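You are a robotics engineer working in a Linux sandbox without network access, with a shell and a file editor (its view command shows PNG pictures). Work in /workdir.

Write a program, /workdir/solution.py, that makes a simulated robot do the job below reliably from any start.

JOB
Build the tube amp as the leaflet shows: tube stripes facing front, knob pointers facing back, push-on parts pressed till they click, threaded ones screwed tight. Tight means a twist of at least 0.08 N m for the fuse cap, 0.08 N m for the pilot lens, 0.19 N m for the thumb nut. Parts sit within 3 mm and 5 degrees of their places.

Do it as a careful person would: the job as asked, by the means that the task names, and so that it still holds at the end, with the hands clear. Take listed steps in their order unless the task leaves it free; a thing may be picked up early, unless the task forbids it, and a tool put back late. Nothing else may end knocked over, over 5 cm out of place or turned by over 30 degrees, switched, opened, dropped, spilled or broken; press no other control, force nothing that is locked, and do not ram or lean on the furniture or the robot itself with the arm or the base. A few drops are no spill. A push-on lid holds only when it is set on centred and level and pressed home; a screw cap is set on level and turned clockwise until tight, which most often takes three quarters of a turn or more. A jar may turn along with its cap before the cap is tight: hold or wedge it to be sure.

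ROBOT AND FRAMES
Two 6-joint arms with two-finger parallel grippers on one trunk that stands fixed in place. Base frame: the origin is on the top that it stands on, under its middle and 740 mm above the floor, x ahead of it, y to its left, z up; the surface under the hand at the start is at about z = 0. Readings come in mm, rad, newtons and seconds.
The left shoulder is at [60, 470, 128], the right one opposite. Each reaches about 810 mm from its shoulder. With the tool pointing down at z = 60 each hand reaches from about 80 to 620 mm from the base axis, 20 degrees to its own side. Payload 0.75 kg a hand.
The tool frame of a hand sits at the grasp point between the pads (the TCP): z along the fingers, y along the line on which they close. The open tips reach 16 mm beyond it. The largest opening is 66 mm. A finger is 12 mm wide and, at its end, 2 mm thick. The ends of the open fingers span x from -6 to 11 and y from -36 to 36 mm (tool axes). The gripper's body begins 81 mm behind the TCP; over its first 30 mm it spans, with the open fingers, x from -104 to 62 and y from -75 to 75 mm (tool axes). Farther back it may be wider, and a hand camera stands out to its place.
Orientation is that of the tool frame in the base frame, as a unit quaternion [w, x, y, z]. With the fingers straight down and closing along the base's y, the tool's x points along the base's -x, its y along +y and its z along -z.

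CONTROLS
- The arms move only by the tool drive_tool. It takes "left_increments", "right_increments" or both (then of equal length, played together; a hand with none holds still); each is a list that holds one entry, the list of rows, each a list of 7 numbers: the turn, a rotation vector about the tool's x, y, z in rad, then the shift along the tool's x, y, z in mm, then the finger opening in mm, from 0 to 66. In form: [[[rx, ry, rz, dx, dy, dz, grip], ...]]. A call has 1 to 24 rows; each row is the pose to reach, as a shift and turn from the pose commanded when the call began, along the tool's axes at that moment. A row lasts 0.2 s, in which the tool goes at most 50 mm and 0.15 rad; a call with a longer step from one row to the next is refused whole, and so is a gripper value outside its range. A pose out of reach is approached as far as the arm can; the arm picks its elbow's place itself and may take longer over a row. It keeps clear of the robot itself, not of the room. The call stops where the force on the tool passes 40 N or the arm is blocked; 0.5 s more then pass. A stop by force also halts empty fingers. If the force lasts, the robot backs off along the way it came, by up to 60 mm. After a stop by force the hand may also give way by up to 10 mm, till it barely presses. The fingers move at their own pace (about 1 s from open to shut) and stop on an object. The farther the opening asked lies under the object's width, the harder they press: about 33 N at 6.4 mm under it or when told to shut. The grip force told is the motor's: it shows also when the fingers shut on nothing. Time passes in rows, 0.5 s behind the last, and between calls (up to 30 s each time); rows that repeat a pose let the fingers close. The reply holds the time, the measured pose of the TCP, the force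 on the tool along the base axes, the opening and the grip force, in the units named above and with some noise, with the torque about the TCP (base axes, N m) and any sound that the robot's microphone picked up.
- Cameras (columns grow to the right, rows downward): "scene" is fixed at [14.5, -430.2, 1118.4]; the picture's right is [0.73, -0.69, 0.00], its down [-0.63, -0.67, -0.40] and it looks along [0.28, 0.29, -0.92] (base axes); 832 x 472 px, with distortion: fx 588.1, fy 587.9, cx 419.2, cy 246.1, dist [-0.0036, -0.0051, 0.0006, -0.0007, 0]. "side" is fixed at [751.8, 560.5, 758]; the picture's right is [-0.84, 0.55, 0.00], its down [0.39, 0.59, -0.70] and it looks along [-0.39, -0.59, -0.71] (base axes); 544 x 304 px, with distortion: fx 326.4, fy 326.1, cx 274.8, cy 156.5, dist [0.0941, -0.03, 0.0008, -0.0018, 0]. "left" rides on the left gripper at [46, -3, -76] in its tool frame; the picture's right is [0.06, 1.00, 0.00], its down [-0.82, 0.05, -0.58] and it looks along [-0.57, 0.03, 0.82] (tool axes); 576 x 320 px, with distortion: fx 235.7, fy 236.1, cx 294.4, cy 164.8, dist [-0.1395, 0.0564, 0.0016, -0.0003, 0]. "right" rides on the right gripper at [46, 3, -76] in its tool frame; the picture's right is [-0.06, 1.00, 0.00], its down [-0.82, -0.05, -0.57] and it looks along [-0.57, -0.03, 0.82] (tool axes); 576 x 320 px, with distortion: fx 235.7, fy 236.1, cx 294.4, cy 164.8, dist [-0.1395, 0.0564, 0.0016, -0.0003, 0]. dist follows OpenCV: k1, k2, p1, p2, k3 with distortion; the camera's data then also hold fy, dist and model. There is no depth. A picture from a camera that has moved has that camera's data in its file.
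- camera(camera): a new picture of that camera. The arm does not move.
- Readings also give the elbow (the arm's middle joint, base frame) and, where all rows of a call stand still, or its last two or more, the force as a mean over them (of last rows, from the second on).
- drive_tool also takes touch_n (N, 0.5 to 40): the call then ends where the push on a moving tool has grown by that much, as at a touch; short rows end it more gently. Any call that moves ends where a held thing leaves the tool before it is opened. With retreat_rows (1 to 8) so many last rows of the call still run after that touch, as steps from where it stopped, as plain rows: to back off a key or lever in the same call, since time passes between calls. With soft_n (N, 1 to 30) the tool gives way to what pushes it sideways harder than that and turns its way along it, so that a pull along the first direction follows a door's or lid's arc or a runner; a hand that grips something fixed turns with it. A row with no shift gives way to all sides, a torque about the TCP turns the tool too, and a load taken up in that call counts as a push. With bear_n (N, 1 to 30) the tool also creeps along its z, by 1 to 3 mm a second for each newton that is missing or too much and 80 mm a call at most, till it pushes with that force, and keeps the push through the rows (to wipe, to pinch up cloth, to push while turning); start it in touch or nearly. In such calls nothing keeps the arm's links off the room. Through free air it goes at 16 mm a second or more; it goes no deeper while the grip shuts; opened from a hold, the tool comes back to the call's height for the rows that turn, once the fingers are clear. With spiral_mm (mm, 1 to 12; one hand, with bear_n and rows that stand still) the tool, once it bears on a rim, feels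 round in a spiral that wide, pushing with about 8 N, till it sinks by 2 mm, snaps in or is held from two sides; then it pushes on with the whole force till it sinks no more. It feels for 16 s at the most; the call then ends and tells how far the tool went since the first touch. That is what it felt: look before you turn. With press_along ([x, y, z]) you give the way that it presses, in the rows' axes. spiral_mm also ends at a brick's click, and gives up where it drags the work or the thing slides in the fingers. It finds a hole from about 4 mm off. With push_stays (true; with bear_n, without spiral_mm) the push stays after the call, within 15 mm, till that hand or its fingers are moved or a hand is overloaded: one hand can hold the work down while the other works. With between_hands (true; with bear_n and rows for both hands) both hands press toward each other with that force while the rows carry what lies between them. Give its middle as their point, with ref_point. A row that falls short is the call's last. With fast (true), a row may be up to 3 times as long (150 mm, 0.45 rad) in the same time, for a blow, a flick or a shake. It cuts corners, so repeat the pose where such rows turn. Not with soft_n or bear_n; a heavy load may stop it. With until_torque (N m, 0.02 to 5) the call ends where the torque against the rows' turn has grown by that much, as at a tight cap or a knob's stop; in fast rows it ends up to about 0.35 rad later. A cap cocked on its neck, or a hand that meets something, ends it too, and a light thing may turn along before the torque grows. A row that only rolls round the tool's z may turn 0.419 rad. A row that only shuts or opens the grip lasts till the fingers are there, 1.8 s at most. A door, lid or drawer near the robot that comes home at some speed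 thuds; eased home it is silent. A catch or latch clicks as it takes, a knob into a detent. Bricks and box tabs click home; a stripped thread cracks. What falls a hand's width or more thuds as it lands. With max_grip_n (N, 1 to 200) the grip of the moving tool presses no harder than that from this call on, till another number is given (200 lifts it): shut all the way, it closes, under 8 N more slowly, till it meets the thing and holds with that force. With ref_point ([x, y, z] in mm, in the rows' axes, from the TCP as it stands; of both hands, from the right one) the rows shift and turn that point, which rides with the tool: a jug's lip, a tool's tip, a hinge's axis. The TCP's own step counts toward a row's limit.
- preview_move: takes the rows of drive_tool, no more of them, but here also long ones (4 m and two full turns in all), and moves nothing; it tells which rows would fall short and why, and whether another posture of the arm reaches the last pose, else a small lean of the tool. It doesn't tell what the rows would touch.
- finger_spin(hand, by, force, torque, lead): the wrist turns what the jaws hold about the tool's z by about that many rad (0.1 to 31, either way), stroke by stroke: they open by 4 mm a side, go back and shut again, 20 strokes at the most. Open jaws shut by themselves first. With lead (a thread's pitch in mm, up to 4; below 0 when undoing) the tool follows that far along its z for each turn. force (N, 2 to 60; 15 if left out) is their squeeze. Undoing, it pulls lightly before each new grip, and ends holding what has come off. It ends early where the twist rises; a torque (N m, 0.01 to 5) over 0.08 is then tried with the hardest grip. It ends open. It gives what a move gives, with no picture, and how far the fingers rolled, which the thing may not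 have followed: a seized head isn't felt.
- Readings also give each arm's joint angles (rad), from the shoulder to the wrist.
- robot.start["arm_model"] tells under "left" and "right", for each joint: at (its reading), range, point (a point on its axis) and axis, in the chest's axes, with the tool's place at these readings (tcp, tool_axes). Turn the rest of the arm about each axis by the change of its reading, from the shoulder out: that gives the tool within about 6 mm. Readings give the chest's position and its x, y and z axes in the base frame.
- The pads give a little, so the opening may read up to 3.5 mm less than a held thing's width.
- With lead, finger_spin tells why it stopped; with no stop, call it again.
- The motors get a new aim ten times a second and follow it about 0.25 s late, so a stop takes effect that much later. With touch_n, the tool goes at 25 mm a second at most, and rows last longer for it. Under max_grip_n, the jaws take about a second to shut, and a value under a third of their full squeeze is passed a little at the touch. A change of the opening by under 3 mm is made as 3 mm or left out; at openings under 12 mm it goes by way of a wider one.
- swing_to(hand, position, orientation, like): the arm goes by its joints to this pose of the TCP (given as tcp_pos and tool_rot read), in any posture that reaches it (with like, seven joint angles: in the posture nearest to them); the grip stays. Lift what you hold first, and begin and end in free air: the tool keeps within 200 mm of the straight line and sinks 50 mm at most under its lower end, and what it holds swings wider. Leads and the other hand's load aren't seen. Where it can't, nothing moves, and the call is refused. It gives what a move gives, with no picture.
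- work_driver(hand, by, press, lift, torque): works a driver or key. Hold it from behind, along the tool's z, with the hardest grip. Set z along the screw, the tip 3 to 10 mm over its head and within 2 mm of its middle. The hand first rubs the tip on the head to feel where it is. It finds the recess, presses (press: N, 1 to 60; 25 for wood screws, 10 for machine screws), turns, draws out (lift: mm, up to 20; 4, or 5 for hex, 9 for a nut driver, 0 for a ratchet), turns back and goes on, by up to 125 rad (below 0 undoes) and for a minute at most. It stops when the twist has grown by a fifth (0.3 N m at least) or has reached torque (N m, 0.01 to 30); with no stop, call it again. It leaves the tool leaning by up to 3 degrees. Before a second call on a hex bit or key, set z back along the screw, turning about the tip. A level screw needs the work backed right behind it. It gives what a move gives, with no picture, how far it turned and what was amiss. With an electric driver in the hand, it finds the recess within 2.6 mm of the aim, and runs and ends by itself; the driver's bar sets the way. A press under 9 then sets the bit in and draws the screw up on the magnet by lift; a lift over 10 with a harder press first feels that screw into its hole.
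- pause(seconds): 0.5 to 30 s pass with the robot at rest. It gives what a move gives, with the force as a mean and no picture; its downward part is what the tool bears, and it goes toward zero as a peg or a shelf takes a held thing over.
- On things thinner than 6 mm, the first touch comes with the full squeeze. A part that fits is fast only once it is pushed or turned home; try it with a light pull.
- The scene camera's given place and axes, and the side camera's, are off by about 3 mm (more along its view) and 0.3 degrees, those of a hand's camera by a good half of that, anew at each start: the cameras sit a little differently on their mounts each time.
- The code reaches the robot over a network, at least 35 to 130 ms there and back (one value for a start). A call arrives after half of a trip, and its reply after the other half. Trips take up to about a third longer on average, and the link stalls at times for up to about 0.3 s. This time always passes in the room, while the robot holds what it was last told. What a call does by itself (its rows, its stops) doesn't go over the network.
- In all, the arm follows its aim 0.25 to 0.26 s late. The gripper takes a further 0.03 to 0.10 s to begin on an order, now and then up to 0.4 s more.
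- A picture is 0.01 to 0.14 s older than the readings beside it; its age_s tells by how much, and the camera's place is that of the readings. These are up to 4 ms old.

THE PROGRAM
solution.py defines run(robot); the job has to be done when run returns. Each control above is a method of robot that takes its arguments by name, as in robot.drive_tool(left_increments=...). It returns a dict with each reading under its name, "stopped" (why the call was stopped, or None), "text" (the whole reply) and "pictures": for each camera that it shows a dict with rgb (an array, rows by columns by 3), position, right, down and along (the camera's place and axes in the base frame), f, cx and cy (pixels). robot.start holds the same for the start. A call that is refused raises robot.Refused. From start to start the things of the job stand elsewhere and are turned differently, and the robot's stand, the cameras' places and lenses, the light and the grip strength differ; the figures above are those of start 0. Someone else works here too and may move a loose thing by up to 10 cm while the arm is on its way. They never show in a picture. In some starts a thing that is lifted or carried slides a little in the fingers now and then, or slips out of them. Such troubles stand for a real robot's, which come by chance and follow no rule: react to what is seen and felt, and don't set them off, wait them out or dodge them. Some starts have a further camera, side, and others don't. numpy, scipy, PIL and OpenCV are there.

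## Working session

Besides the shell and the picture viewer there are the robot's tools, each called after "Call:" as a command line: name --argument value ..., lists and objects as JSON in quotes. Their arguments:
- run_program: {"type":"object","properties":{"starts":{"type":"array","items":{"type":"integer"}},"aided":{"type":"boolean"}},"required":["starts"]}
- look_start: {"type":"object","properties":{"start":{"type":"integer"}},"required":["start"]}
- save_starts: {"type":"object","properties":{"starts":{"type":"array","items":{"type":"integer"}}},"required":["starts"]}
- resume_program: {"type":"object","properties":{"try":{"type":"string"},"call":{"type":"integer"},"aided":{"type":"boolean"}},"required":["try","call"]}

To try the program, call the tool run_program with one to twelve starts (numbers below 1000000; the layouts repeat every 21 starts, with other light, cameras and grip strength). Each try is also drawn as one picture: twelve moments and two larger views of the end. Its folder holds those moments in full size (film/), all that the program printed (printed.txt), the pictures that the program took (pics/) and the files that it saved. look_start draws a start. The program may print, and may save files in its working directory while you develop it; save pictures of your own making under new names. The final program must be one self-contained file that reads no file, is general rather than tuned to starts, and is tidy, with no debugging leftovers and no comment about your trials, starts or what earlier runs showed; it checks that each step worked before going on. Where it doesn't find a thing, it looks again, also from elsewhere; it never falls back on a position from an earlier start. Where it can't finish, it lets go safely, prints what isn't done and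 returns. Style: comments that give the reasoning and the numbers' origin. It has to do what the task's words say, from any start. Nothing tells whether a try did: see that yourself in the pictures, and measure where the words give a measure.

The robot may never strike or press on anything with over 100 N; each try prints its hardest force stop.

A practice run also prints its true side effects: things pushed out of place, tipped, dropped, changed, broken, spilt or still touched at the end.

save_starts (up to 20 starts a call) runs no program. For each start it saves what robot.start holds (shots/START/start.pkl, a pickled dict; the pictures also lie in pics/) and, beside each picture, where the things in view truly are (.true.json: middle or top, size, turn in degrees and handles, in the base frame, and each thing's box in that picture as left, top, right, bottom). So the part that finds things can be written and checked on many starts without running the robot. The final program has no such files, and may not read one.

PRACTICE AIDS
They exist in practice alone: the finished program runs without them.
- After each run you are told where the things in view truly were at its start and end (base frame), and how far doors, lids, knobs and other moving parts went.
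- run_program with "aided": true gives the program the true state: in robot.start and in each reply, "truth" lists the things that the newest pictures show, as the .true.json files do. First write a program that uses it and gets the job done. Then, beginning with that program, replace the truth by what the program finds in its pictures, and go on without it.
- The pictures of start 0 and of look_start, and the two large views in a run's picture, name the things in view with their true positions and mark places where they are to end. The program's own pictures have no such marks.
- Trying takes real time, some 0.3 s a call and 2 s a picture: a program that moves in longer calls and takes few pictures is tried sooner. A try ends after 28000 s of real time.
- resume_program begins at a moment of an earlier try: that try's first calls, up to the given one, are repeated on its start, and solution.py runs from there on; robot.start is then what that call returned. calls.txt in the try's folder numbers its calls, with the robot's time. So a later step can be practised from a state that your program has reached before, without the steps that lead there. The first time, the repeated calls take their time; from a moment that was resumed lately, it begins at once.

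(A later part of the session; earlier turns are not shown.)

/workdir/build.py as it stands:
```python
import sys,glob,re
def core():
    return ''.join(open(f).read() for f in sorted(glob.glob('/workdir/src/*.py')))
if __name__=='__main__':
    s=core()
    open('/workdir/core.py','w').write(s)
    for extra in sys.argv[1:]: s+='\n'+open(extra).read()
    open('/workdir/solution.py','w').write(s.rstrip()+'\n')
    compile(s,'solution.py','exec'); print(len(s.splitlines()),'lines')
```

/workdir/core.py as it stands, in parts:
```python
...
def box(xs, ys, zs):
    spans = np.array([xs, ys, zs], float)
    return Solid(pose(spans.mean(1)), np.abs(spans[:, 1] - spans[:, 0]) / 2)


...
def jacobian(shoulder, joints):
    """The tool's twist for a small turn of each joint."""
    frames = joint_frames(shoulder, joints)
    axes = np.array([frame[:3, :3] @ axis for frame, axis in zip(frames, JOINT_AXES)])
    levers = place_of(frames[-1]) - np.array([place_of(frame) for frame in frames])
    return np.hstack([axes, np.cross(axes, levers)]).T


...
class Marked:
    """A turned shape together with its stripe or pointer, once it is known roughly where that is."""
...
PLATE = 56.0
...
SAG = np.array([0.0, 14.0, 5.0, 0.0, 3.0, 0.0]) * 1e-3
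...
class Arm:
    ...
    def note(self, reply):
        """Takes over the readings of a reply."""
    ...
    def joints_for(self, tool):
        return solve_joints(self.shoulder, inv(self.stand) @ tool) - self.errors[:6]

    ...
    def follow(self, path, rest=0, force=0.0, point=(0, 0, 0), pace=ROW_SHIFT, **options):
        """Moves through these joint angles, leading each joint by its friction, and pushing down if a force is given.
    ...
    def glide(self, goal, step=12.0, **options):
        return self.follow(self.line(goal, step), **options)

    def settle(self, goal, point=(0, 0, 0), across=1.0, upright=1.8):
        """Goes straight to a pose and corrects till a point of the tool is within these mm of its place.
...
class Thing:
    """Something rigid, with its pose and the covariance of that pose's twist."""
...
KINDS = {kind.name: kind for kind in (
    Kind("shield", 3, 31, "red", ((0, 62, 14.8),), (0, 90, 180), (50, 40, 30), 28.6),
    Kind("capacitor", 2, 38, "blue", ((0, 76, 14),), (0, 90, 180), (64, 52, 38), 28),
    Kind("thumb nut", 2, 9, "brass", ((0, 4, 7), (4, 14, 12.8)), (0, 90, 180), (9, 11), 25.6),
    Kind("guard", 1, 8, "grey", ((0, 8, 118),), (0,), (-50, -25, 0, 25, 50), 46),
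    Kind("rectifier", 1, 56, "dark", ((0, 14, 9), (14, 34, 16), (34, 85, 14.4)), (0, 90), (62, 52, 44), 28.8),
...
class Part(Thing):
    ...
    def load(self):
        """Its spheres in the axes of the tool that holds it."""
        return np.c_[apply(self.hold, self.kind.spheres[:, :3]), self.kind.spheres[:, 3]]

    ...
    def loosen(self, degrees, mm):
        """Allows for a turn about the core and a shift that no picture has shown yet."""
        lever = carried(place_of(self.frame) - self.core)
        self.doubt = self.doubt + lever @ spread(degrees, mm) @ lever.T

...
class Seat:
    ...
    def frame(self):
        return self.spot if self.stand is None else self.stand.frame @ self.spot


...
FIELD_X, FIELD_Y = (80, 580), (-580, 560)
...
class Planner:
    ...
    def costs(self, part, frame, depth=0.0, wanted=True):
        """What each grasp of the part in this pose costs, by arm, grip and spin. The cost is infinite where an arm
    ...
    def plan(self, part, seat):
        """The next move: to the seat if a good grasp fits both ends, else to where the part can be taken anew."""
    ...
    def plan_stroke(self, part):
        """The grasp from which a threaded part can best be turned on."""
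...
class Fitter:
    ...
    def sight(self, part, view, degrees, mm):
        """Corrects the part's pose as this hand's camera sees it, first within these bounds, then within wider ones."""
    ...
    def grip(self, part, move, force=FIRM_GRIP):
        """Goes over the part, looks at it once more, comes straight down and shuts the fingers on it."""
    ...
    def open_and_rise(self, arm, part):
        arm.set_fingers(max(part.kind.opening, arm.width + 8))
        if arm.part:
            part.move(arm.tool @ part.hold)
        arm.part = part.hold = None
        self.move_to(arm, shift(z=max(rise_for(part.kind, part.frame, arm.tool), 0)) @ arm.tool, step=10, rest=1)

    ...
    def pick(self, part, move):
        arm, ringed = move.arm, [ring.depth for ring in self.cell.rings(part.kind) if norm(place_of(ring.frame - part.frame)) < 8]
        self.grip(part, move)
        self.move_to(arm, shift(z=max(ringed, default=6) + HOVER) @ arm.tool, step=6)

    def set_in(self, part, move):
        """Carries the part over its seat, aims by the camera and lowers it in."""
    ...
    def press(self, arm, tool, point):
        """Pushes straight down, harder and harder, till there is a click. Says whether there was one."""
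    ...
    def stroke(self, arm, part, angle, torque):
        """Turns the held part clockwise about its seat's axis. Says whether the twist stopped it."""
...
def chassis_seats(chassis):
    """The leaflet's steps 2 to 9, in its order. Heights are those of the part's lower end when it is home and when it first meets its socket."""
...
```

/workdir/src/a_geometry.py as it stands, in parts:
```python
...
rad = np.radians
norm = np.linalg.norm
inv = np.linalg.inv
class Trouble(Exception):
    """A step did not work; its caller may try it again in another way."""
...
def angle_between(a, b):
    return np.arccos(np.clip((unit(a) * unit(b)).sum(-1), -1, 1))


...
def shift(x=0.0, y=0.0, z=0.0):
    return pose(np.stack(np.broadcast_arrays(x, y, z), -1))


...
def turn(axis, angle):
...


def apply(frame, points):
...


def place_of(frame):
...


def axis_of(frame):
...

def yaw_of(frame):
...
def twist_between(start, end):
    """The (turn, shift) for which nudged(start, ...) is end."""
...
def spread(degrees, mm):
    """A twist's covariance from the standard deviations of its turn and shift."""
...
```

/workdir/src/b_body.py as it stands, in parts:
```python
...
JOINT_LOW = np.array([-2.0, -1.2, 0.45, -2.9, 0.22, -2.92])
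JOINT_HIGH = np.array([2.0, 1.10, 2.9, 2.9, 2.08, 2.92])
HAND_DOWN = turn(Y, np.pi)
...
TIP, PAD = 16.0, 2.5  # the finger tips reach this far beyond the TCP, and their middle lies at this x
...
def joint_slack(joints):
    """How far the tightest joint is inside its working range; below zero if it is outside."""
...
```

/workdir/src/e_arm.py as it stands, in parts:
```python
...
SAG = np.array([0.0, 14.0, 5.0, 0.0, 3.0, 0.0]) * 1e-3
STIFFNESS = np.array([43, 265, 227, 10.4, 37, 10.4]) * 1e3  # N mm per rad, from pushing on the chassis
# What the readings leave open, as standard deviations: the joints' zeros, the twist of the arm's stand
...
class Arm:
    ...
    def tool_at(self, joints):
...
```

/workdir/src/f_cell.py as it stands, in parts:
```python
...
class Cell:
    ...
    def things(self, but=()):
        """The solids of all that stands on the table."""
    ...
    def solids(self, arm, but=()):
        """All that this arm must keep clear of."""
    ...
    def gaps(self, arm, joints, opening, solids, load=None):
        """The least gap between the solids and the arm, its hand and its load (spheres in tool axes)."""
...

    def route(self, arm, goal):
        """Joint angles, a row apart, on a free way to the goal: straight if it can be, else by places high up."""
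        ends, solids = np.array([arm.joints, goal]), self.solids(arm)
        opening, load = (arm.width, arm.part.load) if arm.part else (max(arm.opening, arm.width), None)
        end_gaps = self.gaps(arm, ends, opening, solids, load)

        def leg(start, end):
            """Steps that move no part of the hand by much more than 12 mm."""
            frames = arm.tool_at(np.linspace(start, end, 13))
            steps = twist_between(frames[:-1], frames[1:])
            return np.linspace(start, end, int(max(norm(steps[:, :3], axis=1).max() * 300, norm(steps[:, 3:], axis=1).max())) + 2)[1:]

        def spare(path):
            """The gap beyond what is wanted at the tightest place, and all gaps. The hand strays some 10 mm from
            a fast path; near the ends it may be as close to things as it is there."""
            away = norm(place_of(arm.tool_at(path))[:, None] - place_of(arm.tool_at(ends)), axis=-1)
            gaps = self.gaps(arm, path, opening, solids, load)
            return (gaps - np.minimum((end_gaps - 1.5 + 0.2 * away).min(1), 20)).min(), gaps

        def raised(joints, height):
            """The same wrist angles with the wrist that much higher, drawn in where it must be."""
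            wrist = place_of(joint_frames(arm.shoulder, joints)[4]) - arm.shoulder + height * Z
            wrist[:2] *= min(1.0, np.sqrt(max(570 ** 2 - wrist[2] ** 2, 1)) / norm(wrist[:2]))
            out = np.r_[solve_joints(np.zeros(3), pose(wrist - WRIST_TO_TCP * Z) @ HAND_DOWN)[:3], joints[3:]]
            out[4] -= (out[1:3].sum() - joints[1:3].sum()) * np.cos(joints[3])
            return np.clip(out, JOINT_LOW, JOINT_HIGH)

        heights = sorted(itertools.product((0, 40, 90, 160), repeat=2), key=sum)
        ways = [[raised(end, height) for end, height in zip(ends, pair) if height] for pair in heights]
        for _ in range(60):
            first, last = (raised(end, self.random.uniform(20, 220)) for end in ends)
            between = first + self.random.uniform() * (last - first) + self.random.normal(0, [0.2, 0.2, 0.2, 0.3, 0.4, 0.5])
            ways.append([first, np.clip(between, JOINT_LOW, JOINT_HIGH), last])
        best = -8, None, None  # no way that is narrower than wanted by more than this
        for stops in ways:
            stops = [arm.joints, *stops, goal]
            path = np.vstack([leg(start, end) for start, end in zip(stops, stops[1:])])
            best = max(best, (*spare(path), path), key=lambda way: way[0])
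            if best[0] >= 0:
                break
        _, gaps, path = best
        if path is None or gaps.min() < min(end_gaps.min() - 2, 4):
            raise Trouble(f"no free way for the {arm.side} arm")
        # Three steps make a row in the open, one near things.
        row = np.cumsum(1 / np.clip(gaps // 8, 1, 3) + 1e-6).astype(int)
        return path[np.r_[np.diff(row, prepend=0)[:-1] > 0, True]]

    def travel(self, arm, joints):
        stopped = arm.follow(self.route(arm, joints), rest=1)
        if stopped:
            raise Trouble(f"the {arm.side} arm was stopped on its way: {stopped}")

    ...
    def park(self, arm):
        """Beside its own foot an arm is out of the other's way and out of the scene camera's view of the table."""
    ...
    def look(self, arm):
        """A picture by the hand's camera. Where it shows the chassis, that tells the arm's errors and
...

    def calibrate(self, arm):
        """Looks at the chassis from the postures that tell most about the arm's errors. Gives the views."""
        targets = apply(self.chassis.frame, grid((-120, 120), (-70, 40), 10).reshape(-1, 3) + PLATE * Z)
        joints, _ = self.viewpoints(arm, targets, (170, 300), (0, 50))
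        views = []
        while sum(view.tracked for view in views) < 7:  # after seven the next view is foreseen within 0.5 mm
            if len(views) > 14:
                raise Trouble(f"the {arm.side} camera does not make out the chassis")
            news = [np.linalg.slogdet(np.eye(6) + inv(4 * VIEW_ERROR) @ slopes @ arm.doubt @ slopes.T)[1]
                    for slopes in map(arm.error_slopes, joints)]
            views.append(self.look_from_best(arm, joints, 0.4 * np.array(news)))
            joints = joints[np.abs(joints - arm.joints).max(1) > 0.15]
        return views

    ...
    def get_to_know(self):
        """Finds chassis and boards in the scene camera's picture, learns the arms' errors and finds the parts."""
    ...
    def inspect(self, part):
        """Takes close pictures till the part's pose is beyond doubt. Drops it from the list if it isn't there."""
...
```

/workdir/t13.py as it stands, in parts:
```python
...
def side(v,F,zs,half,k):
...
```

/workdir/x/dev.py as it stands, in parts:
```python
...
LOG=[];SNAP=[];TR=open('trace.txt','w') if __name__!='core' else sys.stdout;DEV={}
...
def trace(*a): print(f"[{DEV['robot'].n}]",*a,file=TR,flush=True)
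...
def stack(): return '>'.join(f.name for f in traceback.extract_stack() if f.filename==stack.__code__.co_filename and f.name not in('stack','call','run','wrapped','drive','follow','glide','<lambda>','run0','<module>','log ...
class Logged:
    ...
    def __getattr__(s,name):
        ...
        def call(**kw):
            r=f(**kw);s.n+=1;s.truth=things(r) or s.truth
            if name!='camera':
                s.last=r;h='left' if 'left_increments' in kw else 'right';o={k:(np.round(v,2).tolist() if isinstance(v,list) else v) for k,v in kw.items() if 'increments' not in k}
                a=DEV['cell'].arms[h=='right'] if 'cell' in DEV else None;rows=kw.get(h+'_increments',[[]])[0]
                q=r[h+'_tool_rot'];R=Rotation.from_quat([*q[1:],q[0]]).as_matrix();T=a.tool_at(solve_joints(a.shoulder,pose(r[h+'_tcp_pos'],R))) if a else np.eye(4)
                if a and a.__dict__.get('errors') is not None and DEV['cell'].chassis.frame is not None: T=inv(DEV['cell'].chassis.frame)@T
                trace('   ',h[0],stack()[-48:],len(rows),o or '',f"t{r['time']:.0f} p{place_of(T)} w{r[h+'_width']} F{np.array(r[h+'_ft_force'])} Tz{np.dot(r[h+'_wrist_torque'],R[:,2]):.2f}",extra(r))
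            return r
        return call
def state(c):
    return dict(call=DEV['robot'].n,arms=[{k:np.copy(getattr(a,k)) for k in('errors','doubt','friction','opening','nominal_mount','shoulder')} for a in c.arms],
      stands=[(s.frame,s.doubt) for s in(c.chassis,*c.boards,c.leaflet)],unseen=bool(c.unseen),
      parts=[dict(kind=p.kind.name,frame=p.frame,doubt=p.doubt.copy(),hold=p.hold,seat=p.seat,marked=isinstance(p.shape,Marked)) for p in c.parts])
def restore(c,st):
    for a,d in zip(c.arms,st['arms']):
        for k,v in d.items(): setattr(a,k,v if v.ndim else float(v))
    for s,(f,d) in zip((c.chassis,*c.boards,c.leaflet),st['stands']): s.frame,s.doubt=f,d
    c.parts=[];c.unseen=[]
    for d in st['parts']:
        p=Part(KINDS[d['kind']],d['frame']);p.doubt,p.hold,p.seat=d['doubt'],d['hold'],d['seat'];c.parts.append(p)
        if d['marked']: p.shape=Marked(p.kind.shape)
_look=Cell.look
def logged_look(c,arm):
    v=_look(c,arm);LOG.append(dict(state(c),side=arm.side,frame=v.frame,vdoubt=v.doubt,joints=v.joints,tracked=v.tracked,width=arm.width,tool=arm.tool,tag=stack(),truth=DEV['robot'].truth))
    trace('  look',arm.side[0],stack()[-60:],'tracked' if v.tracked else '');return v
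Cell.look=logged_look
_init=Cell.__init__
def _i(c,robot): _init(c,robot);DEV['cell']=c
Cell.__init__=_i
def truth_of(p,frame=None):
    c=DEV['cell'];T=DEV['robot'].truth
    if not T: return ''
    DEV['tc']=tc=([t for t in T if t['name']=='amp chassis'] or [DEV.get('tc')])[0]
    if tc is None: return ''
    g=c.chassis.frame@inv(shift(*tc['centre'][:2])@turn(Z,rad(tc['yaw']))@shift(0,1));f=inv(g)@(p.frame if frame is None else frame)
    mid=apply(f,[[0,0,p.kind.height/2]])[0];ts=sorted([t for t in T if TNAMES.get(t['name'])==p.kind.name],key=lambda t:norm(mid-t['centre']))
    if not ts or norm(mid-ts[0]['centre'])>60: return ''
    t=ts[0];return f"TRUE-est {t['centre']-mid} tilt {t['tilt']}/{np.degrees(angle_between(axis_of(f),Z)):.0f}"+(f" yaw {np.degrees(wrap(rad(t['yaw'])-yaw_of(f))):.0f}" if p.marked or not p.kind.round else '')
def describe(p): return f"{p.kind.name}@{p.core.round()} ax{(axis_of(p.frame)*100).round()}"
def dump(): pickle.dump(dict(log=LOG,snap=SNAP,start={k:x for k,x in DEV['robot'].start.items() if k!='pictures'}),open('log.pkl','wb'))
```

```bash
cd /workdir; cat > src/i_job.py <<'E'


# ------------------------------------------------------------------------------------------------
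# The job
# ------------------------------------------------------------------------------------------------

class Job(Fitter):
    def __init__(self, robot):
        super().__init__(robot)
        self.seats = chassis_seats(self.cell.chassis)

    def loose_part(self, kind):
        """The part of this kind that is easiest to take."""
        loose = [part for part in self.cell.parts if part.kind is kind and part.seat is None]
        if not loose:
            raise Trouble(f"no {kind.name} is to be seen")
        return min(loose, key=lambda part: self.planner.costs(part, part.frame).min())

    def bring(self, seat):
        """Brings a part to the seat, and makes it as fast as the same grasp allows."""
        part = self.loose_part(seat.kind)
        for _ in range(4):
            self.cell.inspect(part)
            move = self.planner.plan(part, seat)
            self.pick(part, move)
            self.set_in(part, move)
            if move.seat is seat:
                seat.part, part.seat = part, seat
                if seat.torque:
                    self.stroke(move.arm, part, move.stroke, seat.torque + 0.15)
                else:
                    seat.fast = not seat.play or self.press(move.arm, seat.frame @ move.spin @ inv(part.hold), place_of(part.hold))
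            self.open_and_rise(move.arm, part)
            if seat.part:
                return move.arm
            part.loosen(4, 3)
        raise Trouble(f"the {part.kind.name} does not come to its place")

    def screw(self, seat):
        part = seat.part
        for _ in range(20):
            move = self.planner.plan_stroke(part)
            self.grip(part, move, 22)
            stopped = self.stroke(move.arm, part, move.stroke, seat.torque + 0.15)
            self.open_and_rise(move.arm, part)
            if stopped:
                seat.fast = True
                return

    def fill(self, seat):
        arm = self.bring(seat)
        self.cell.slid()
        self.sight(seat.part, self.cell.look(arm), 2, 1)
        if seat.torque:
            self.screw(seat)
E
python3 - <<'E'
def sub(f,a,b,n=1):
    s=open(f).read();assert s.count(a)>=1,(f,a);open(f,'w').write(s.replace(a,b) if n==0 else s.replace(a,b,n))
def between(f,a,b,new):
    s=open(f).read();i=s.index(a);j=s.index(b,i) if b else len(s);open(f,'w').write(s[:i]+new+s[j:])
open('/workdir/ed.py','w').write('''import os;os.chdir('/workdir')
def sub(f,a,b,n=1):
    s=open(f).read();assert s.count(a)>=1,(f,a);open(f,'w').write(s.replace(a,b) if n==0 else s.replace(a,b,n))
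def between(f,a,b,new):
    s=open(f).read();i=s.index(a);j=s.index(b,i) if b else len(s);open(f,'w').write(s[:i]+new+s[j:])
''')
import os;os.chdir('/workdir')
sub('src/f_cell.py','''    def calibrate(self''','''    def slid(self):
        """Allows for the chassis having slid a little under a push."""
        self.chassis.doubt = self.chassis.doubt + spread((0, 0, 0.15), (0.4, 0.4, 0))

    def calibrate(self''')
f='x/dev.py'
between(f,'def state(c):','_look=Cell.look','''def state(c):
    j=DEV.get('job');S=j.seats if j else []
    return dict(call=DEV['robot'].n,arms=[{k:np.copy(getattr(a,k)) for k in('errors','doubt','friction','opening','command')} for a in c.arms],
      stands=[(s.frame,s.doubt) for s in(c.chassis,*c.boards,c.leaflet)],unseen=bool(c.unseen),fast=[s.fast for s in S],
      parts=[dict(kind=p.kind.name,frame=p.frame,doubt=p.doubt.copy(),hold=p.hold,seat=S.index(p.seat) if p.seat else None,marked=isinstance(p.shape,Marked)) for p in c.parts])
def restore(j,st):
    c=j.cell
    for a,d in zip(c.arms,st['arms']):
        for k in('errors','doubt','friction','opening'): v=d[k];setattr(a,k,v if v.ndim else float(v))
        a.command=a.joints+a.friction-SAG
    for s,(f,d) in zip((c.chassis,*c.boards,c.leaflet),st['stands']): s.frame,s.doubt=f,d
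    c.parts=[];c.unseen=[]
    for s,f in zip(j.seats,st.get('fast',[])): s.fast=f
    for d in st['parts']:
        p=Part(KINDS[d['kind']],d['frame']);p.doubt=d['doubt'];c.parts.append(p)
        if d['marked']: p.shape=Marked(p.kind.shape)
        if d['seat'] is not None: p.seat=j.seats[d['seat']];p.seat.part=p
def begin(robot,resume=None):
    """resume=(try folder, call): the state saved at that call"""
    robot=Logged(robot)
    if resume:
        now=robot.start;robot.start=pickle.load(open(f"/workdir/shots/{int(resume[0].split('start')[1])%21}/start.pkl",'rb'))
        d=pickle.load(open(f'/workdir/runs/{resume[0]}/log.pkl','rb'));robot.start=dict(robot.start,**d['start']);robot.n=resume[1]
    j=Job(robot)
    if resume:
        r=robot.pause(seconds=0.5)
        for a in j.cell.arms: a.note(r)
        restore(j,[s for s in d['snap'] if s['call']==resume[1]][-1]);SNAP.extend(s for s in d['snap'] if s['call']<=resume[1])
    return j
def snap(j): SNAP.append(state(j.cell));dump()
_jinit=Job.__init__
def _j(j,robot): _jinit(j,robot);DEV['job']=j
Job.__init__=_j
def where(p,s):
    f=inv(s.frame)@p.frame;return f"rel{place_of(f)} tilt{np.degrees(angle_between(axis_of(f),Z)):.1f} yaw{np.degrees(yaw_of(f)):.0f}"
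def wrap_method(cls,name,after):
    f=getattr(cls,name)
    def wrapped(self,*a,**k):
        try: r=f(self,*a,**k)
        except Trouble as e: trace(name.upper(),'TROUBLE',e);raise
        trace(name.upper(),after(self,r,*a,**k));return r
    setattr(cls,name,wrapped)
def tilt_of(T): return round(np.degrees(angle_between(axis_of(T),-Z)))
wrap_method(Cell,'inspect',lambda c,r,p:f"{describe(p)} {[np.round(np.array(x,float)*100).tolist() for x in p.log]} {truth_of(p)}")
wrap_method(Planner,'plan',lambda s,m,p,seat:f"{p.kind.name} {m.arm.side} cost {m.cost:.1f} tilt {tilt_of(p.frame@m.grasp)}/{tilt_of(m.seat.frame@m.spin@m.grasp)} at {apply(m.grasp,[[PAD,0,7.5]])[0]} to {'seat' if m.seat is seat else place_of(m.seat.frame)} stroke {m.stroke:.1f}")
wrap_method(Planner,'plan_stroke',lambda s,m,p:f"{m.arm.side} cost {m.cost:.1f} tilt {tilt_of(m.grasp)} stroke {m.stroke:.1f}")
wrap_method(Fitter,'sight',lambda s,r,p,v,*a:f"{r} {getattr(p,'share',0) or 0:.2f} moved {getattr(p,'moved',0)} {where(p,p.seat) if p.seat else ''} {truth_of(p)}")
_refine=Thing.refine
def _r(t,*a,**k):
    f=t.frame;t.share=_refine(t,*a,**k);d=twist_between(f,t.frame);t.moved=np.r_[np.degrees(d[:3]),d[3:]];return t.share
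Thing.refine=_r
''')
sub(f,"def dump(): pickle.dump(dict(log=LOG,snap=SNAP,start={k:x for k,x in DEV['robot'].start.items() if k!='pictures'})","def dump(): pickle.dump(dict(log=LOG,snap=SNAP,start={k:x if k!='pictures' else {n:{a:b for a,b in p.items() if a!='rgb'} for n,p in x.items()} for k,x in DEV['robot'].start.items()})")
sub(f,'''Tz{np.dot(r[h+'_wrist_torque'],R[:,2]):.2f}"''','''Tz{np.dot(r[h+'_wrist_torque'],R[:,2]):.2f}/{r[h+'_wrist_torque'][2]:.2f}"''')
sub(f,"stack()[-48:]","'>'.join(stack().split('>')[-2:])")
sub(f,"trace('  look',arm.side[0],stack()[-60:],'tracked' if v.tracked else '')","trace('  look',arm.side[0],'tracked' if v.tracked else '')")
# truth_of and describe are used by the wrappers, so they only need to exist at call time
E
cat > x/k1.py <<'E'
def run(robot):
    j=begin(robot);c=j.cell
    try:
        c.get_to_know();snap(j);print('known',DEV['robot'].n)
        arm=c.arms[1];c.park(c.arms[0]);out=[]
        for at,beta,psi in(((40,-35),0,0),((-60,40),0,0),((20,40),30,60),((20,40),-30,-90)):
            best=None
            T=c.chassis.frame@shift(*at,PLATE)@turn(Z,rad(psi+np.arange(0,360,10)))@turn(Y,rad(beta))@HAND_DOWN@shift(-2,0,-TIP)
            q=arm.joints_for(shift(z=20)@T);g=np.where(joint_slack(q)>.1,c.gaps(arm,np.nan_to_num(q),0,c.solids(arm)),-99)
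            if g.max()<6: print('skip',at,beta);continue
            T=T[np.argmax(np.minimum(g,10)+joint_slack(q))];arm.opening=0;c.travel(arm,arm.joints_for(shift(z=30)@T));arm.glide(shift(z=6)@T);arm.settle(shift(z=5)@T);pt=np.array([2,0,TIP])
            q=arm.joints_for(shift(z=-.5)@T)
            for F in(3,8,14,20,26,14,3):
                st=arm.follow([q],rest=5,force=F,point=pt,pace=1.5);r=arm.reply
                out.append((F,arm.command,arm.joints,arm.force,arm.torque,arm.friction,st));trace('PUSH',F,place_of(arm.tool-T),np.degrees(twist_between(T,arm.tool)[:3]))
            arm.glide(shift(z=40)@T)
        pickle.dump((out,arm.shoulder),open('k.pkl','wb'))
    finally: dump()
E
python3 build.py x/dev.py x/k1.py
```

```text
1888 lines
```

Call:
run_program --starts '[0,11]' --aided true

```text
start 0: the program ran to its end; ended at 481 s after 189 calls; force stops 3, the hardest at 40 N; side effects: none; picture: runs/024_start0/film.png
truly, at the start (base frame, mm): amp chassis middle [307.0, -47.0, 90.0], turned 5.0 degrees; tube guard middle [351.0, -458.0, 24.0], turned -1.0 degrees; small tube middle [244.0, 307.0, 38.0], turned -90.0 degrees; tube shield middle [435.0, 213.0, 23.0], turned -47.0 degrees; small tube middle [244.0, 245.0, 38.0], turned -90.0 degrees; tube shield middle [427.0, 325.0, 23.0], turned 166.0 degrees; small tube middle [244.0, 183.0, 38.0], turned -90.0 degrees; tube shield middle [372.0, 183.0, 39.0], turned -90.0 degrees; power tube middle [308.0, 245.0, 56.0], turned -65.0 degrees; power tube middle [308.0, 183.0, 56.0], turned -125.0 degrees; rectifier tube middle [308.0, 307.0, 52.0], turned -75.0 degrees; filter capacitor middle [398.0, 279.0, 22.0], turned 79.0 degrees; filter capacitor middle [432.0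, 157.0, 22.0], turned 144.0 degrees; amp knob middle [257.0, -329.0, 17.0], turned -141.0 degrees; amp knob middle [317.0, -330.0, 17.0], turned -61.0 degrees; amp knob middle [377.0, -330.0, 17.0], turned -21.0 degrees
truly, at the end (base frame, mm): amp chassis middle [307.0, -47.0, 90.0], turned 5.0 degrees; tube guard middle [351.0, -458.0, 24.0], turned -1.0 degrees; small tube middle [244.0, 307.0, 38.0], turned -90.0 degrees; tube shield middle [435.0, 213.0, 23.0], turned -47.0 degrees; small tube middle [244.0, 245.0, 38.0], turned -90.0 degrees; tube shield middle [427.0, 325.0, 23.0], turned 166.0 degrees; small tube middle [244.0, 183.0, 38.0], turned -90.0 degrees; tube shield middle [372.0, 183.0, 39.0], turned -90.0 degrees; power tube middle [308.0, 245.0, 56.0], turned -65.0 degrees; power tube middle [308.0, 183.0, 56.0], turned -125.0 degrees; rectifier tube middle [308.0, 307.0, 52.0], turned -75.0 degrees; filter capacitor middle [398.0, 279.0, 22.0], turned 79.0 degrees; filter capacitor middle [432.0, 157.0, 22.0], turned 144.0 degrees; amp knob middle [257.0, -329.0, 17.0], turned -141.0 degrees; amp knob middle [317.0, -330.0, 17.0], turned -61.0 degrees; amp knob middle [377.0, -330.0, 17.0], turned -21.0 degrees
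known 122

start 11: the program crashed; ended at 183 s after 74 calls; force stops 0; side effects: none; picture: runs/024_start11/film.png
truly, at the start (base frame, mm): amp chassis middle [313.0, -23.0, 90.0], turned -179.0 degrees; tube guard middle [341.0, -462.0, 24.0], turned 2.0 degrees; small tube middle [240.0, 314.0, 38.0], turned -92.0 degrees; tube shield middle [452.0, 339.0, 23.0], turned -82.0 degrees; small tube middle [237.0, 252.0, 38.0], turned -92.0 degrees; tube shield middle [395.0, 337.0, 23.0], turned 166.0 degrees; small tube middle [235.0, 191.0, 38.0], turned -92.0 degrees; tube shield middle [382.0, 236.0, 23.0], turned 91.0 degrees; power tube middle [301.0, 250.0, 56.0], turned -67.0 degrees; power tube middle [299.0, 188.0, 56.0], turned -127.0 degrees; rectifier tube middle [304.0, 312.0, 52.0], turned -77.0 degrees; filter capacitor middle [442.0, 165.0, 22.0], turned 81.0 degrees; filter capacitor middle [441.0, 255.0, 22.0], turned 150.0 degrees; amp knob middle [241.0, -337.0, 17.0], turned -138.0 degrees; amp knob middle [301.0, -335.0, 17.0], turned -58.0 degrees; amp knob middle [361.0, -333.0, 17.0], turned -18.0 degrees
truly, at the end (base frame, mm): amp chassis middle [313.0, -23.0, 90.0], turned -179.0 degrees; tube guard middle [341.0, -462.0, 24.0], turned 2.0 degrees; small tube middle [240.0, 314.0, 38.0], turned -92.0 degrees; tube shield middle [452.0, 339.0, 23.0], turned -82.0 degrees; small tube middle [237.0, 252.0, 38.0], turned -92.0 degrees; tube shield middle [395.0, 337.0, 23.0], turned 166.0 degrees; small tube middle [235.0, 191.0, 38.0], turned -92.0 degrees; tube shield middle [382.0, 236.0, 23.0], turned 91.0 degrees; power tube middle [301.0, 250.0, 56.0], turned -67.0 degrees; power tube middle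 [299.0, 188.0, 56.0], turned -127.0 degrees; rectifier tube middle [304.0, 312.0, 52.0], turned -77.0 degrees; filter capacitor middle [442.0, 165.0, 22.0], turned 81.0 degrees; filter capacitor middle [441.0, 255.0, 22.0], turned 150.0 degrees; amp knob middle [241.0, -337.0, 17.0], turned -138.0 degrees; amp knob middle [301.0, -335.0, 17.0], turned -58.0 degrees; amp knob middle [361.0, -333.0, 17.0], turned -18.0 degrees
Traceback (most recent call last):
  File "solution.py", line 1874, in run
    c.get_to_know();snap(j);print('known',DEV['robot'].n)
    ~~~~~~~~~~~~~^^
  File "solution.py", line 1340, in get_to_know
    fresh = self.calibrate(arm) + self.survey(arm, FIELD_X, ys)
            ~~~~~~~~~~~~~~^^^^^
  File "solution.py", line 1303, in calibrate
    views.append(self.look_from_best(arm, joints, 0.4 * np.array(news)))
                 ~~~~~~~~~~~~~~~~~~~^^^^^^^^^^^^^^^^^^^^^^^^^^^^^^^^^^^
  File "solution.py", line 1250, in look_from_best
    raise Trouble(f"the {arm.side} arm finds no place to look from")
<run_path>.Trouble: the right arm finds no place to look from
```

```bash
cd /workdir; grep -A1 -E "\[1[2-9][0-9]\]" runs/024_start0/trace.txt | grep -v look | tail -75 | grep -E "PUSH|follow| \{" | awk 'NR<=30' | cut -c1-150; grep -B1 PUSH runs/024_start0/trace.txt | grep -v "^--" | paste - - | sed 's/ \+/ /g' | cut -c1-260 | sed 's/stopped in row/STOP/; s/(right hand).*after the stop)//' | head -28
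cat > t35.py <<'E'
from core import *
import pickle
np.set_printoptions(precision=2,suppress=True,linewidth=200)
out,sh=pickle.load(open('runs/024_start0/k.pkl','rb'));A=[];B=[]
for F,cmd,q,f,t,fr,st in out:
    if st: continue
    J=jacobian(sh,q);tau=-J.T@np.r_[t*1000,f];A.append(cmd+SAG-q);B.append(tau)
A=np.array(A);B=np.array(B)
for j in range(6):
    k=np.polyfit(A[:,j],B[:,j],1);print(j,k/1000,'res',np.std(B[:,j]-np.polyval(k,A[:,j]))/1000,'range',np.ptp(A[:,j]))
d=pickle.load(open('runs/024_start11/log.pkl','rb'));l=d['log'][-1]
class R: start=pickle.load(open('shots/11/start.pkl','rb'))
c=Cell(R)
for a,x in zip(c.arms,l['arms']): a.errors=x['errors']
for s,(f,dd) in zip((c.chassis,*c.boards,c.leaflet),l['stands']): s.frame=f
c.unseen[0]=box(FIELD_X,FIELD_Y,(0,110));c.arms[0].joints=c.arms[0].joints_for(shift(200,560,300)@HAND_DOWN);a=c.arms[1];a.joints=l['joints']
print(a.joints,place_of(a.tool),c.gaps(a,a.joints[None],66,c.solids(a)),[x['joints'] for x in d['log'][-3:]])
E
python3 t35.py
```

```text
[146] PUSH 3 [2.6 0.  0.6] [ 0.2 -0.4 -0.7]
[147] PUSH 8 [2.6 0.  0.5] [ 0.2 -0.4 -0.7]
[148] PUSH 14 [2.5 0.  0.5] [ 0.2 -0.4 -0.8]
[149] PUSH 20 [2.8 0.1 0.6] [ 0.5 -0.5 -0.9]
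[151] PUSH 26 [ 2.6 -0.1  0.4] [ 0.4 -0.4 -0.6]
[153] PUSH 14 [2.7 0.  0.5] [ 0.2 -0.3 -0.1]
[154] PUSH 3 [ 2.7 -0.2  0.6] [ 0.2 -0.3 -0.1]
[159] PUSH 3 [-0.6 -0.3  2.5] [ 0.2 -0.1  0.3]
[160] PUSH 8 [-0.7 -0.2  2.6] [-0.3 -1.   0.7]
[162] PUSH 14 [-0.9 -0.1  2.6] [-0.8 -1.7  1.6]
[164] PUSH 20 [-1.4 -0.7  2.5] [-1.2 -2.5  2.1]
[165] PUSH 26 [-1.6 -0.9  3.3] [-1.2 -2.7  2.4]
[167] PUSH 14 [-1.5 -1.4  2.6] [-1.3 -2.1  1.8]
[169] PUSH 3 [ 0.2 -1.2  2.7] [-0.1 -0.5  0.6]
[176] PUSH 3 [ 0.4 -0.1  4. ] [ 0.6 -0.1 -0.2]
[177] PUSH 8 [ 0.8 -0.3  4. ] [ 1.2  1.2 -0.7]
[179] PUSH 14 [ 0.5 -1.1  3.7] [ 1.9  2.2 -1.9]
[180] PUSH 20 [-0.2 -2.1  4.2] [ 2.8  3.3 -3.1]
[184] PUSH 26 [-2.6 -3.4  3.8] [ 3.5  6.  -5. ]
[186] PUSH 14 [-3.6 -2.9  4.1] [ 2.4  3.8 -3.3]
[188] PUSH 3 [-3.6  1.   3.9] [0.8 0.8 0. ]
[126] r 13 t311 p[ 37.8 -34.1 72.1] w0.0 F[-0.4 -0.9 11. ] Tz0.01/-0.01 	[126] PUSH 3 [-0.3 0.5 0.1] [-0.1 -0.2 -0.2]
[127] r 13 t314 p[ 37.7 -34.1 72.1] w0.0 F[ 1.9 5.3 16.4] Tz0.03/-0.03 	[127] PUSH 8 [-0.4 0.5 0.1] [ 0.1 -0.2 -0.2]
[128] r 9 t317 p[ 37.7 -34.2 72. ] w0.0 F[ 1.7 4.5 21. ] Tz-0.04/0.04 	[128] PUSH 14 [-0.3 0.4 -0. ] [ 0.2 -0.1 -0.2]
[129] r 13 t320 p[ 37.7 -34.2 72. ] w0.0 F[-3.6 -3.7 19.1] Tz0.02/-0.03 	[129] PUSH 20 [-0.3 0.4 0. ] [ 0.2 0.1 -0.1]
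[130] r 13 t323 p[ 37.7 -34.1 71.9] w0.0 F[ 2.5 3. 28.7] Tz-0.00/0.00 	[130] PUSH 26 [-0.4 0.5 -0.1] [ 0.1 -0.2 -0.1]
[132] r 1 t328 p[ 37.8 -34.2 72. ] w0.0 F[-5.7 -5.7 15.9] Tz-0.01/0.00 	[132] PUSH 14 [-0.2 0.4 0. ] [-0. 0.2 -0.1]
[134] r 1 t334 p[ 37.9 -34.2 72.2] w0.0 F[4.1 6.5 7.5] Tz-0.00/0.01 	[134] PUSH 3 [-0.2 0.4 0.2] [ 0.1 -0.1 -0.1]
[146] r 13 t353 p[-55.4 39.8 72.6] w0.0 F[10. 0.8 12.3] Tz0.25/-0.22 	[146] PUSH 3 [2.6 0. 0.6] [ 0.2 -0.4 -0.7]
[147] r 13 t356 p[-55.4 39.8 72.5] w0.0 F[13.8 11.5 19.6] Tz0.42/-0.39 	[147] PUSH 8 [2.6 0. 0.5] [ 0.2 -0.4 -0.7]
[148] r 13 t359 p[-55.5 39.8 72.5] w0.0 F[15.1 15.8 27.4] Tz0.39/-0.36 	[148] PUSH 14 [2.5 0. 0.5] [ 0.2 -0.4 -0.8]
[149] r 13 t362 p[-55.2 39.9 72.6] w0.0 F[0.7 1. 1.3] Tz-0.01/0.01 STOP 8 	[149] PUSH 20 [2.8 0.1 0.6] [ 0.5 -0.5 -0.9]
[151] r 17 t370 p[-55.4 39.7 72.4] w0.0 F[ 3.7 6.6 22.1] Tz0.14/-0.13 	[151] PUSH 26 [ 2.6 -0.1 0.4] [ 0.4 -0.4 -0.6]
[153] r 1 t375 p[-55.3 39.8 72.5] w0.0 F[ 4. 4.2 12.6] Tz0.10/-0.10 	[153] PUSH 14 [2.7 0. 0.5] [ 0.2 -0.3 -0.1]
[154] r 13 t378 p[-55.3 39.6 72.6] w0.0 F[ 1.4 -1.1 2.4] Tz0.06/-0.06 	[154] PUSH 3 [ 2.7 -0.2 0.6] [ 0.2 -0.3 -0.1]
[159] r 13 t390 p[17.7 30.2 71.4] w0.0 F[ 0.7 -1.4 16.8] Tz0.03/0.12 	[159] PUSH 3 [-0.6 -0.3 2.5] [ 0.2 -0.1 0.3]
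[160] r 13 t393 p[17.6 30.3 71.5] w0.0 F[-1.8 -0.2 15.5] Tz0.10/0.00 	[160] PUSH 8 [-0.7 -0.2 2.6] [-0.3 -1. 0.7]
[162] r 1 t398 p[17.4 30.4 71.5] w0.0 F[-1. 5.9 17.1] Tz0.09/-0.10 	[162] PUSH 14 [-0.9 -0.1 2.6] [-0.8 -1.7 1.6]
[164] r 1 t404 p[16.9 29.8 71.3] w0.0 F[ 6. 20.2 28.4] Tz0.17/-0.14 	[164] PUSH 20 [-1.4 -0.7 2.5] [-1.2 -2.5 2.1]
[165] r 20 t406 p[16.7 29.6 72.1] w0.0 F[1.3 2.9 1.3] Tz-0.05/0.09 STOP 8 	[165] PUSH 26 [-1.6 -0.9 3.3] [-1.2 -2.7 2.4]
[167] r 17 t414 p[16.7 29.1 71.5] w0.0 F[-2.1 6.1 14.9] Tz0.03/-0.03 	[167] PUSH 14 [-1.5 -1.4 2.6] [-1.3 -2.1 1.8]
[169] r 1 t420 p[18.4 29.2 71.6] w0.1 F[-0.8 -2.2 8.4] Tz-0.04/0.12 	[169] PUSH 3 [ 0.2 -1.2 2.7] [-0.1 -0.5 0.6]
[176] r 1 t434 p[14.2 38.8 74.9] w0.1 F[ 1.5 -0.2 11.9] Tz-0.13/0.06 	[176] PUSH 3 [ 0.4 -0.1 4. ] [ 0.6 -0.1 -0.2]
[177] r 13 t438 p[14.6 38.6 74.8] w0.1 F[ 5.4 -2.1 13.8] Tz-0.14/0.14 	[177] PUSH 8 [ 0.8 -0.3 4. ] [ 1.2 1.2 -0.7]
[179] r 1 t443 p[14.2 37.8 74.5] w0.0 F[11.9 11.8 23.8] Tz-0.14/0.03 	[179] PUSH 14 [ 0.5 -1.1 3.7] [ 1.9 2.2 -1.9]
[180] r 20 t447 p[13.5 36.9 75.1] w0.0 F[0.5 0.8 3.1] Tz0.03/-0.11 STOP 17 	[180] PUSH 20 [-0.2 -2.1 4.2] [ 2.8 3.3 -3.1]
[184] r 9 t463 p[10.9 35.7 74.7] w0.0 F[13.5 -0.2 27.5] Tz-0.18/0.21 	[184] PUSH 26 [-2.6 -3.4 3.8] [ 3.5 6. -5. ]
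[186] r 17 t471 p[10. 36.3 75. ] w0.2 F[ 4.3 -4.1 20.9] Tz0.05/-0.05 	[186] PUSH 14 [-3.6 -2.9 4.1] [ 2.4 3.8 -3.3]
[188] r 17 t480 p[10.3 40.2 74.8] w0.2 F[-2. -5.6 6.8] Tz0.01/0.05 	[188] PUSH 3 [-3.6 1. 3.9] [0.8 0.8 0. ]
0 [176.25   0.45] res 1.2195449644989436 range 0.051058076586214196
1 [169.83   1.45] res 2.17496080818576 range 0.08223879280991864
2 [328.94   0.81] res 2.335748075673661 range 0.03448438456726466
3 [64.03  0.03] res 0.3704556734764876 range 0.09894084983912471
4 [121.97   0.14] res 0.8699736604634045 range 0.04105592353548959
5 [16.27  0.02] res 0.1011668344732457 range 0.024713080024457268
[ 1.44 -0.39  2.38 -1.31  0.43 -1.71] [ 181.45 -104.99  207.87] [17.1] [array([ 1.2 ,  0.77,  0.67, -0.57,  1.64, -2.17]), array([0.29, 0.06, 1.98, 1.13, 1.4 , 0.62]), array([ 1.44, -0.39,  2.38, -1.31,  0.43, -1.71])]
```

```bash
cd /workdir; cat > t35.py <<'E'
from core import *
import pickle
np.set_printoptions(precision=1,suppress=True,linewidth=200)
out,sh=pickle.load(open('runs/024_start0/k.pkl','rb'));A=[];B=[];S=[];s=0
for i,(F,cmd,q,f,t,fr,st) in enumerate(out):
    if i%7==0: s+=1
    J=jacobian(sh,q);tau=-J.T@np.r_[t*1000,f]
    if i<21: print(F,(cmd+SAG-q)*1000,tau/100,'STOP' if st else '')
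    if st: s+=1;continue
    A.append(cmd+SAG-q);B.append(tau);S.append(s)
A=np.array(A);B=np.array(B);S=np.array(S)
for s in set(S): A[S==s]-=A[S==s].mean(0);B[S==s]-=B[S==s].mean(0)
for j in range(6):
    a,b=A[:,j],B[:,j];print(j,round(a@b/(a@a)/1000),round(b@b/(a@b)/1000),np.corrcoef(a,b)[0,1].round(2))
E
python3 t35.py
```

```text
3 [-0.4 20.7 11.6  2.9 -4.6 -5.2] [ 1.1 51.3 27.5 -0.3 -3.2 -0.1] 
8 [ -5.   32.2  13.8   6.    0.6 -10.5] [-7.3 79.6 60.2 -2.8  8.4 -0.3] 
14 [-3.6 43.5  8.5  3.6  8.3 -8.1] [ -6.5 101.8  71.6  -2.1   7.3   0.4] 
20 [-2.2 53.  18.7 -3.3  5.2 -3.6] [-3.4 94.3 44.9 -0.8 -5.2 -0.2] 
26 [-0.3 64.9 24.3  2.9  8.2 -8.4] [  1.4 141.3  94.3   0.4   8.6   0. ] 
14 [-2.3 38.8 16.5  0.7 -1.7 -4. ] [ -6.3  76.1  26.1  -0.9 -12.3   0.1] 
3 [-0.   4.7  9.2 -1.4 -1.6 -6.8] [-2.4 37.6 40.9 -1.8 12.5  0. ] 
3 [ 5.4 22.1 10.8  2.4 -0.1 -8.1] [47.  61.2 46.6  7.9  7.4 -2.5] 
8 [  5.4  31.3  17.    6.4   6.5 -14.9] [46.5 94.7 91.3 10.4 21.7 -4.2] 
14 [  5.2  42.6  24.3   5.2   6.5 -17.1] [ 44.3 134.7 125.7   8.2  29.9  -3.9] 
20 [ 0. 14.  5.  0.  3.  0.] [ 1.3  5.9  6.  -0.1  1.2  0.1] STOP
26 [  6.2  67.4  22.9   0.8  11.9 -11.5] [  6.2 112.2  84.8  -0.4  14.9  -1.4] 
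14 [ 6.4 41.7 13.9  3.   4.9 -3.3] [11.7 62.3 49.1  3.3  8.3 -1. ] 
3 [ 6.6 22.  11.   5.3  5.2 -1.8] [ 9.1 14.   8.   2.9  1.5 -0.6] 
3 [  2.9  28.1   9.1 -15.8  -0.6   3.7] [ 5.7 84.6 54.8 -6.4  8.5 -0.3] 
8 [ -3.3  39.2   6.4 -16.3  12.3  -3.6] [-7.7 80.2 51.3 -9.3  8.  -1. ] 
14 [-11.5  50.   20.4 -25.7  19.9  -4.9] [-19.   95.3  77.8 -14.4  20.9  -0.9] 
20 [-16.   65.1  38.1 -36.4  36.5  -7.3] [-23.9 163.6 168.1 -25.7  56.9  -1.7] 
26 [ 0. 14.  5.  0.  3.  0.] [-2.5  6.7 12.6 -1.1  4.2  0.5] STOP
14 [-14.4  53.2  21.7  -8.9  17.2 -10.9] [-25.2  81.9  67.1 -13.4  16.7  -0.3] 
3 [-2.1 28.8 10.8 -3.3 -3.6  1.4] [ 0.9 40.6 20.9 -2.1  0.3  0.4] 
0 164 174 0.97
1 204 229 0.94
2 363 445 0.9
3 58 65 0.95
4 125 191 0.81
5 6 32 0.42
```

```bash
cd /workdir; python3 - <<'E'
from ed import *
sub('src/e_arm.py','np.array([43, 265, 227, 10.4, 37, 10.4])','np.array([170, 220, 390, 62, 150, 20])')
f='src/f_cell.py'
between(f,'    def route(self','    def travel(self','''    def route(self, arm, goal):
        """Joint angles, a row apart, on a free way to the goal. Ways grow from both ends, first upward and then
        at random, till two of them can be joined."""
        ends, solids = np.array([arm.joints, goal]), self.solids(arm)
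        opening, load = (arm.width, arm.part.load) if arm.part else (max(arm.opening, arm.width), None)
        end_gaps = self.gaps(arm, ends, opening, solids, load)

        def leg(start, end):
            """Steps that move no part of the hand by much more than 12 mm."""
            frames = arm.tool_at(np.linspace(start, end, 13))
            steps = twist_between(frames[:-1], frames[1:])
            return np.linspace(start, end, int(max(norm(steps[:, :3], axis=1).max() * 300, norm(steps[:, 3:], axis=1).max())) + 2)[1:]

        def free(start, end, boldness):
            """The hand strays some 10 mm from a fast path; near the ends it may be as close to things as it is there."""
            path = leg(start, end)
            away = norm(place_of(arm.tool_at(path))[:, None] - place_of(arm.tool_at(ends)), axis=-1)
            needed = np.minimum((end_gaps - 1.5 + 0.2 * (1 - boldness) * away).min(1), 20 - 10 * boldness)
            return np.all(self.gaps(arm, path, opening, solids, load) >= needed)

        def raised(joints, height):
            """The tool that much higher, or if that is out of reach, the wrist drawn in with its angles kept."""
            out = arm.joints_for(shift(z=height) @ arm.tool_at(joints))
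            if joint_slack(out) > 0 and np.abs(out - joints).max() < 0.8:
                return out
            return np.clip(joints + height / 400 * np.array([0, -1, 0, 0, np.cos(joints[3]), 0]), JOINT_LOW, JOINT_HIGH)

        def stops():
            trees = [[[end]] for end in ends]
            if free(*ends, 0):
                return ends
            for n in range(400):
                tree, others, boldness = trees[n % 2], trees[1 - n % 2], min(n / 150, 1)
                if n < 8:
                    way, stop = tree[-1], raised(tree[-1][-1], 45)
                else:
                    way = tree[self.random.integers(len(tree))]
                    stop = raised(way[-1], self.random.uniform(0, 80)) + self.random.normal(0, self.random.uniform(0.02, 0.4), 6)
                if joint_slack(stop) >= 0 and free(way[-1], stop, boldness):
                    tree.append(way + [stop])
                    for other in sorted(others, key=lambda other: norm(other[-1] - stop))[:4]:
                        if free(stop, other[-1], boldness):
                            return (tree[-1] + other[::-1])[::1 - 2 * (n % 2)]
            raise Trouble(f"no free way for the {arm.side} arm")

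        way = stops()
        path = np.vstack([leg(start, end) for start, end in zip(way, way[1:])])
        # Three steps make a row in the open, one near things.
        row = np.cumsum(1 / np.clip(self.gaps(arm, path, opening, solids, load) // 8, 1, 3) + 1e-6).astype(int)
        return path[np.r_[np.diff(row, prepend=0)[:-1] > 0, True]]

''')
E
cat > x/r.py <<'E'
def run(robot):
    j=begin(robot,RESUME);c=j.cell
    try:
        if not RESUME: c.get_to_know();snap(j);print('known',DEV['robot'].n)
        for i in TODO:
            s=j.seats[i];trace('SEAT',i,s.kind.name)
            try: j.fill(s);print(i,s.kind.name,s.fast,where(s.part,s),DEV['robot'].n)
            except Trouble as e:
                print(i,s.kind.name,'TROUBLE',e,DEV['robot'].n)
                if any(a.part for a in c.arms): break
            snap(j)
    finally: dump()
E
cat > go.sh <<'E'
#!/bin/bash
# go.sh "RESUME" "TODO" [extra]
printf "\nRESUME=$1\nTODO=$2\n" > x/cfg.py; python3 build.py x/dev.py x/cfg.py x/r.py $3
E
chmod +x go.sh; ./go.sh "('024_start0',122)" "[2,3,5,8,13,1]"
cat > tr.sh <<'E'
#!/bin/bash
# tr.sh run from to  : trace lines between calls
awk -v a=$2 -v b=$3 '{n=substr($1,2)+0; if(n>=a&&n<=b)print}' runs/$1/trace.txt | sed 's/ \+/ /g; s/\[ /[/g; s/stopped in row/STOP/; s/(right hand)//; s/(left hand)//; s/(the readings are from after the stop)//' | cut -c1-${4:-190}
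E
chmod +x tr.sh
```

```text
1890 lines
```

Call:
resume_program --try "024_start0" --call 122 --aided true

```text
start 0: the program crashed; ended at 271 s after 1 calls; force stops 0; side effects: none; picture: runs/025_start0/film.png
truly, at the start (base frame, mm): amp chassis middle [307.0, -47.0, 90.0], turned 5.0 degrees; tube guard middle [351.0, -458.0, 24.0], turned -1.0 degrees; small tube middle [244.0, 307.0, 38.0], turned -90.0 degrees; tube shield middle [435.0, 213.0, 23.0], turned -47.0 degrees; small tube middle [244.0, 245.0, 38.0], turned -90.0 degrees; tube shield middle [427.0, 325.0, 23.0], turned 166.0 degrees; small tube middle [244.0, 183.0, 38.0], turned -90.0 degrees; tube shield middle [372.0, 183.0, 39.0], turned -90.0 degrees; power tube middle [308.0, 245.0, 56.0], turned -65.0 degrees; power tube middle [308.0, 183.0, 56.0], turned -125.0 degrees; rectifier tube middle [308.0, 307.0, 52.0], turned -75.0 degrees; filter capacitor middle [398.0, 279.0, 22.0], turned 79.0 degrees; filter capacitor middle [432.0, 157.0, 22.0], turned 144.0 degrees; amp knob middle [257.0, -329.0, 17.0], turned -141.0 degrees; amp knob middle [317.0, -330.0, 17.0], turned -61.0 degrees; amp knob middle [377.0, -330.0, 17.0], turned -21.0 degrees
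truly, at the end (base frame, mm): amp chassis middle [307.0, -47.0, 90.0], turned 5.0 degrees; tube guard middle [351.0, -458.0, 24.0], turned -1.0 degrees; small tube middle [244.0, 307.0, 38.0], turned -90.0 degrees; tube shield middle [435.0, 213.0, 23.0], turned -47.0 degrees; small tube middle [244.0, 245.0, 38.0], turned -90.0 degrees; tube shield middle [427.0, 325.0, 23.0], turned 166.0 degrees; small tube middle [244.0, 183.0, 38.0], turned -90.0 degrees; tube shield middle [372.0, 183.0, 39.0], turned -90.0 degrees; power tube middle [308.0, 245.0, 56.0], turned -65.0 degrees; power tube middle [308.0, 183.0, 56.0], turned -125.0 degrees; rectifier tube middle [308.0, 307.0, 52.0], turned -75.0 degrees; filter capacitor middle [398.0, 279.0, 22.0], turned 79.0 degrees; filter capacitor middle [432.0, 157.0, 22.0], turned 144.0 degrees; amp knob middle [257.0, -329.0, 17.0], turned -141.0 degrees; amp knob middle [317.0, -330.0, 17.0], turned -61.0 degrees; amp knob middle [377.0, -330.0, 17.0], turned -21.0 degrees
Traceback (most recent call last):
  File "solution.py", line 1885, in run
    try: j.fill(s);print(i,s.kind.name,s.fast,where(s.part,s),DEV['robot'].n)
         ~~~~~~^^^
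  File "solution.py", line 1769, in fill
    arm = self.bring(seat)
  File "solution.py", line 1741, in bring
    self.cell.inspect(part)
    ~~~~~~~~~~~~~~~~~^^^^^^
  File "solution.py", line 1842, in wrapped
    try: r=f(self,*a,**k)
           ~^^^^^^^^^^^^^
  File "solution.py", line 1426, in inspect
    views.append(self.look_closely(arm, part, views))
                 ~~~~~~~~~~~~~~~~~^^^^^^^^^^^^^^^^^^
  File "solution.py", line 1415, in look_closely
    merits += 6 * (mark_shown(eyes) & ~mark_shown(np.reshape([view.eye for view in earlier], (-1, 3))).any(0)).mean(1)
                                       ~~~~~~~~~~^^^^^^^^^^^^^^^^^^^^^^^^^^^^^^^^^^^^^^^^^^^^^^^^^^^^^
  File "solution.py", line 1405, in mark_shown
    return part.kind.shape.shows_mark(apply(inv(frames), eyes), 0.45).T & ~hidden(middles, eyes) & (middles[:, 2] > part.core[2] - 45)
                                                                          ^^^^^^^^^^^^^^^^^^^^^^
TypeError: ufunc 'invert' not supported for the input types, and the inputs could not be safely coerced to any supported types according to the casting rule ''safe''
```

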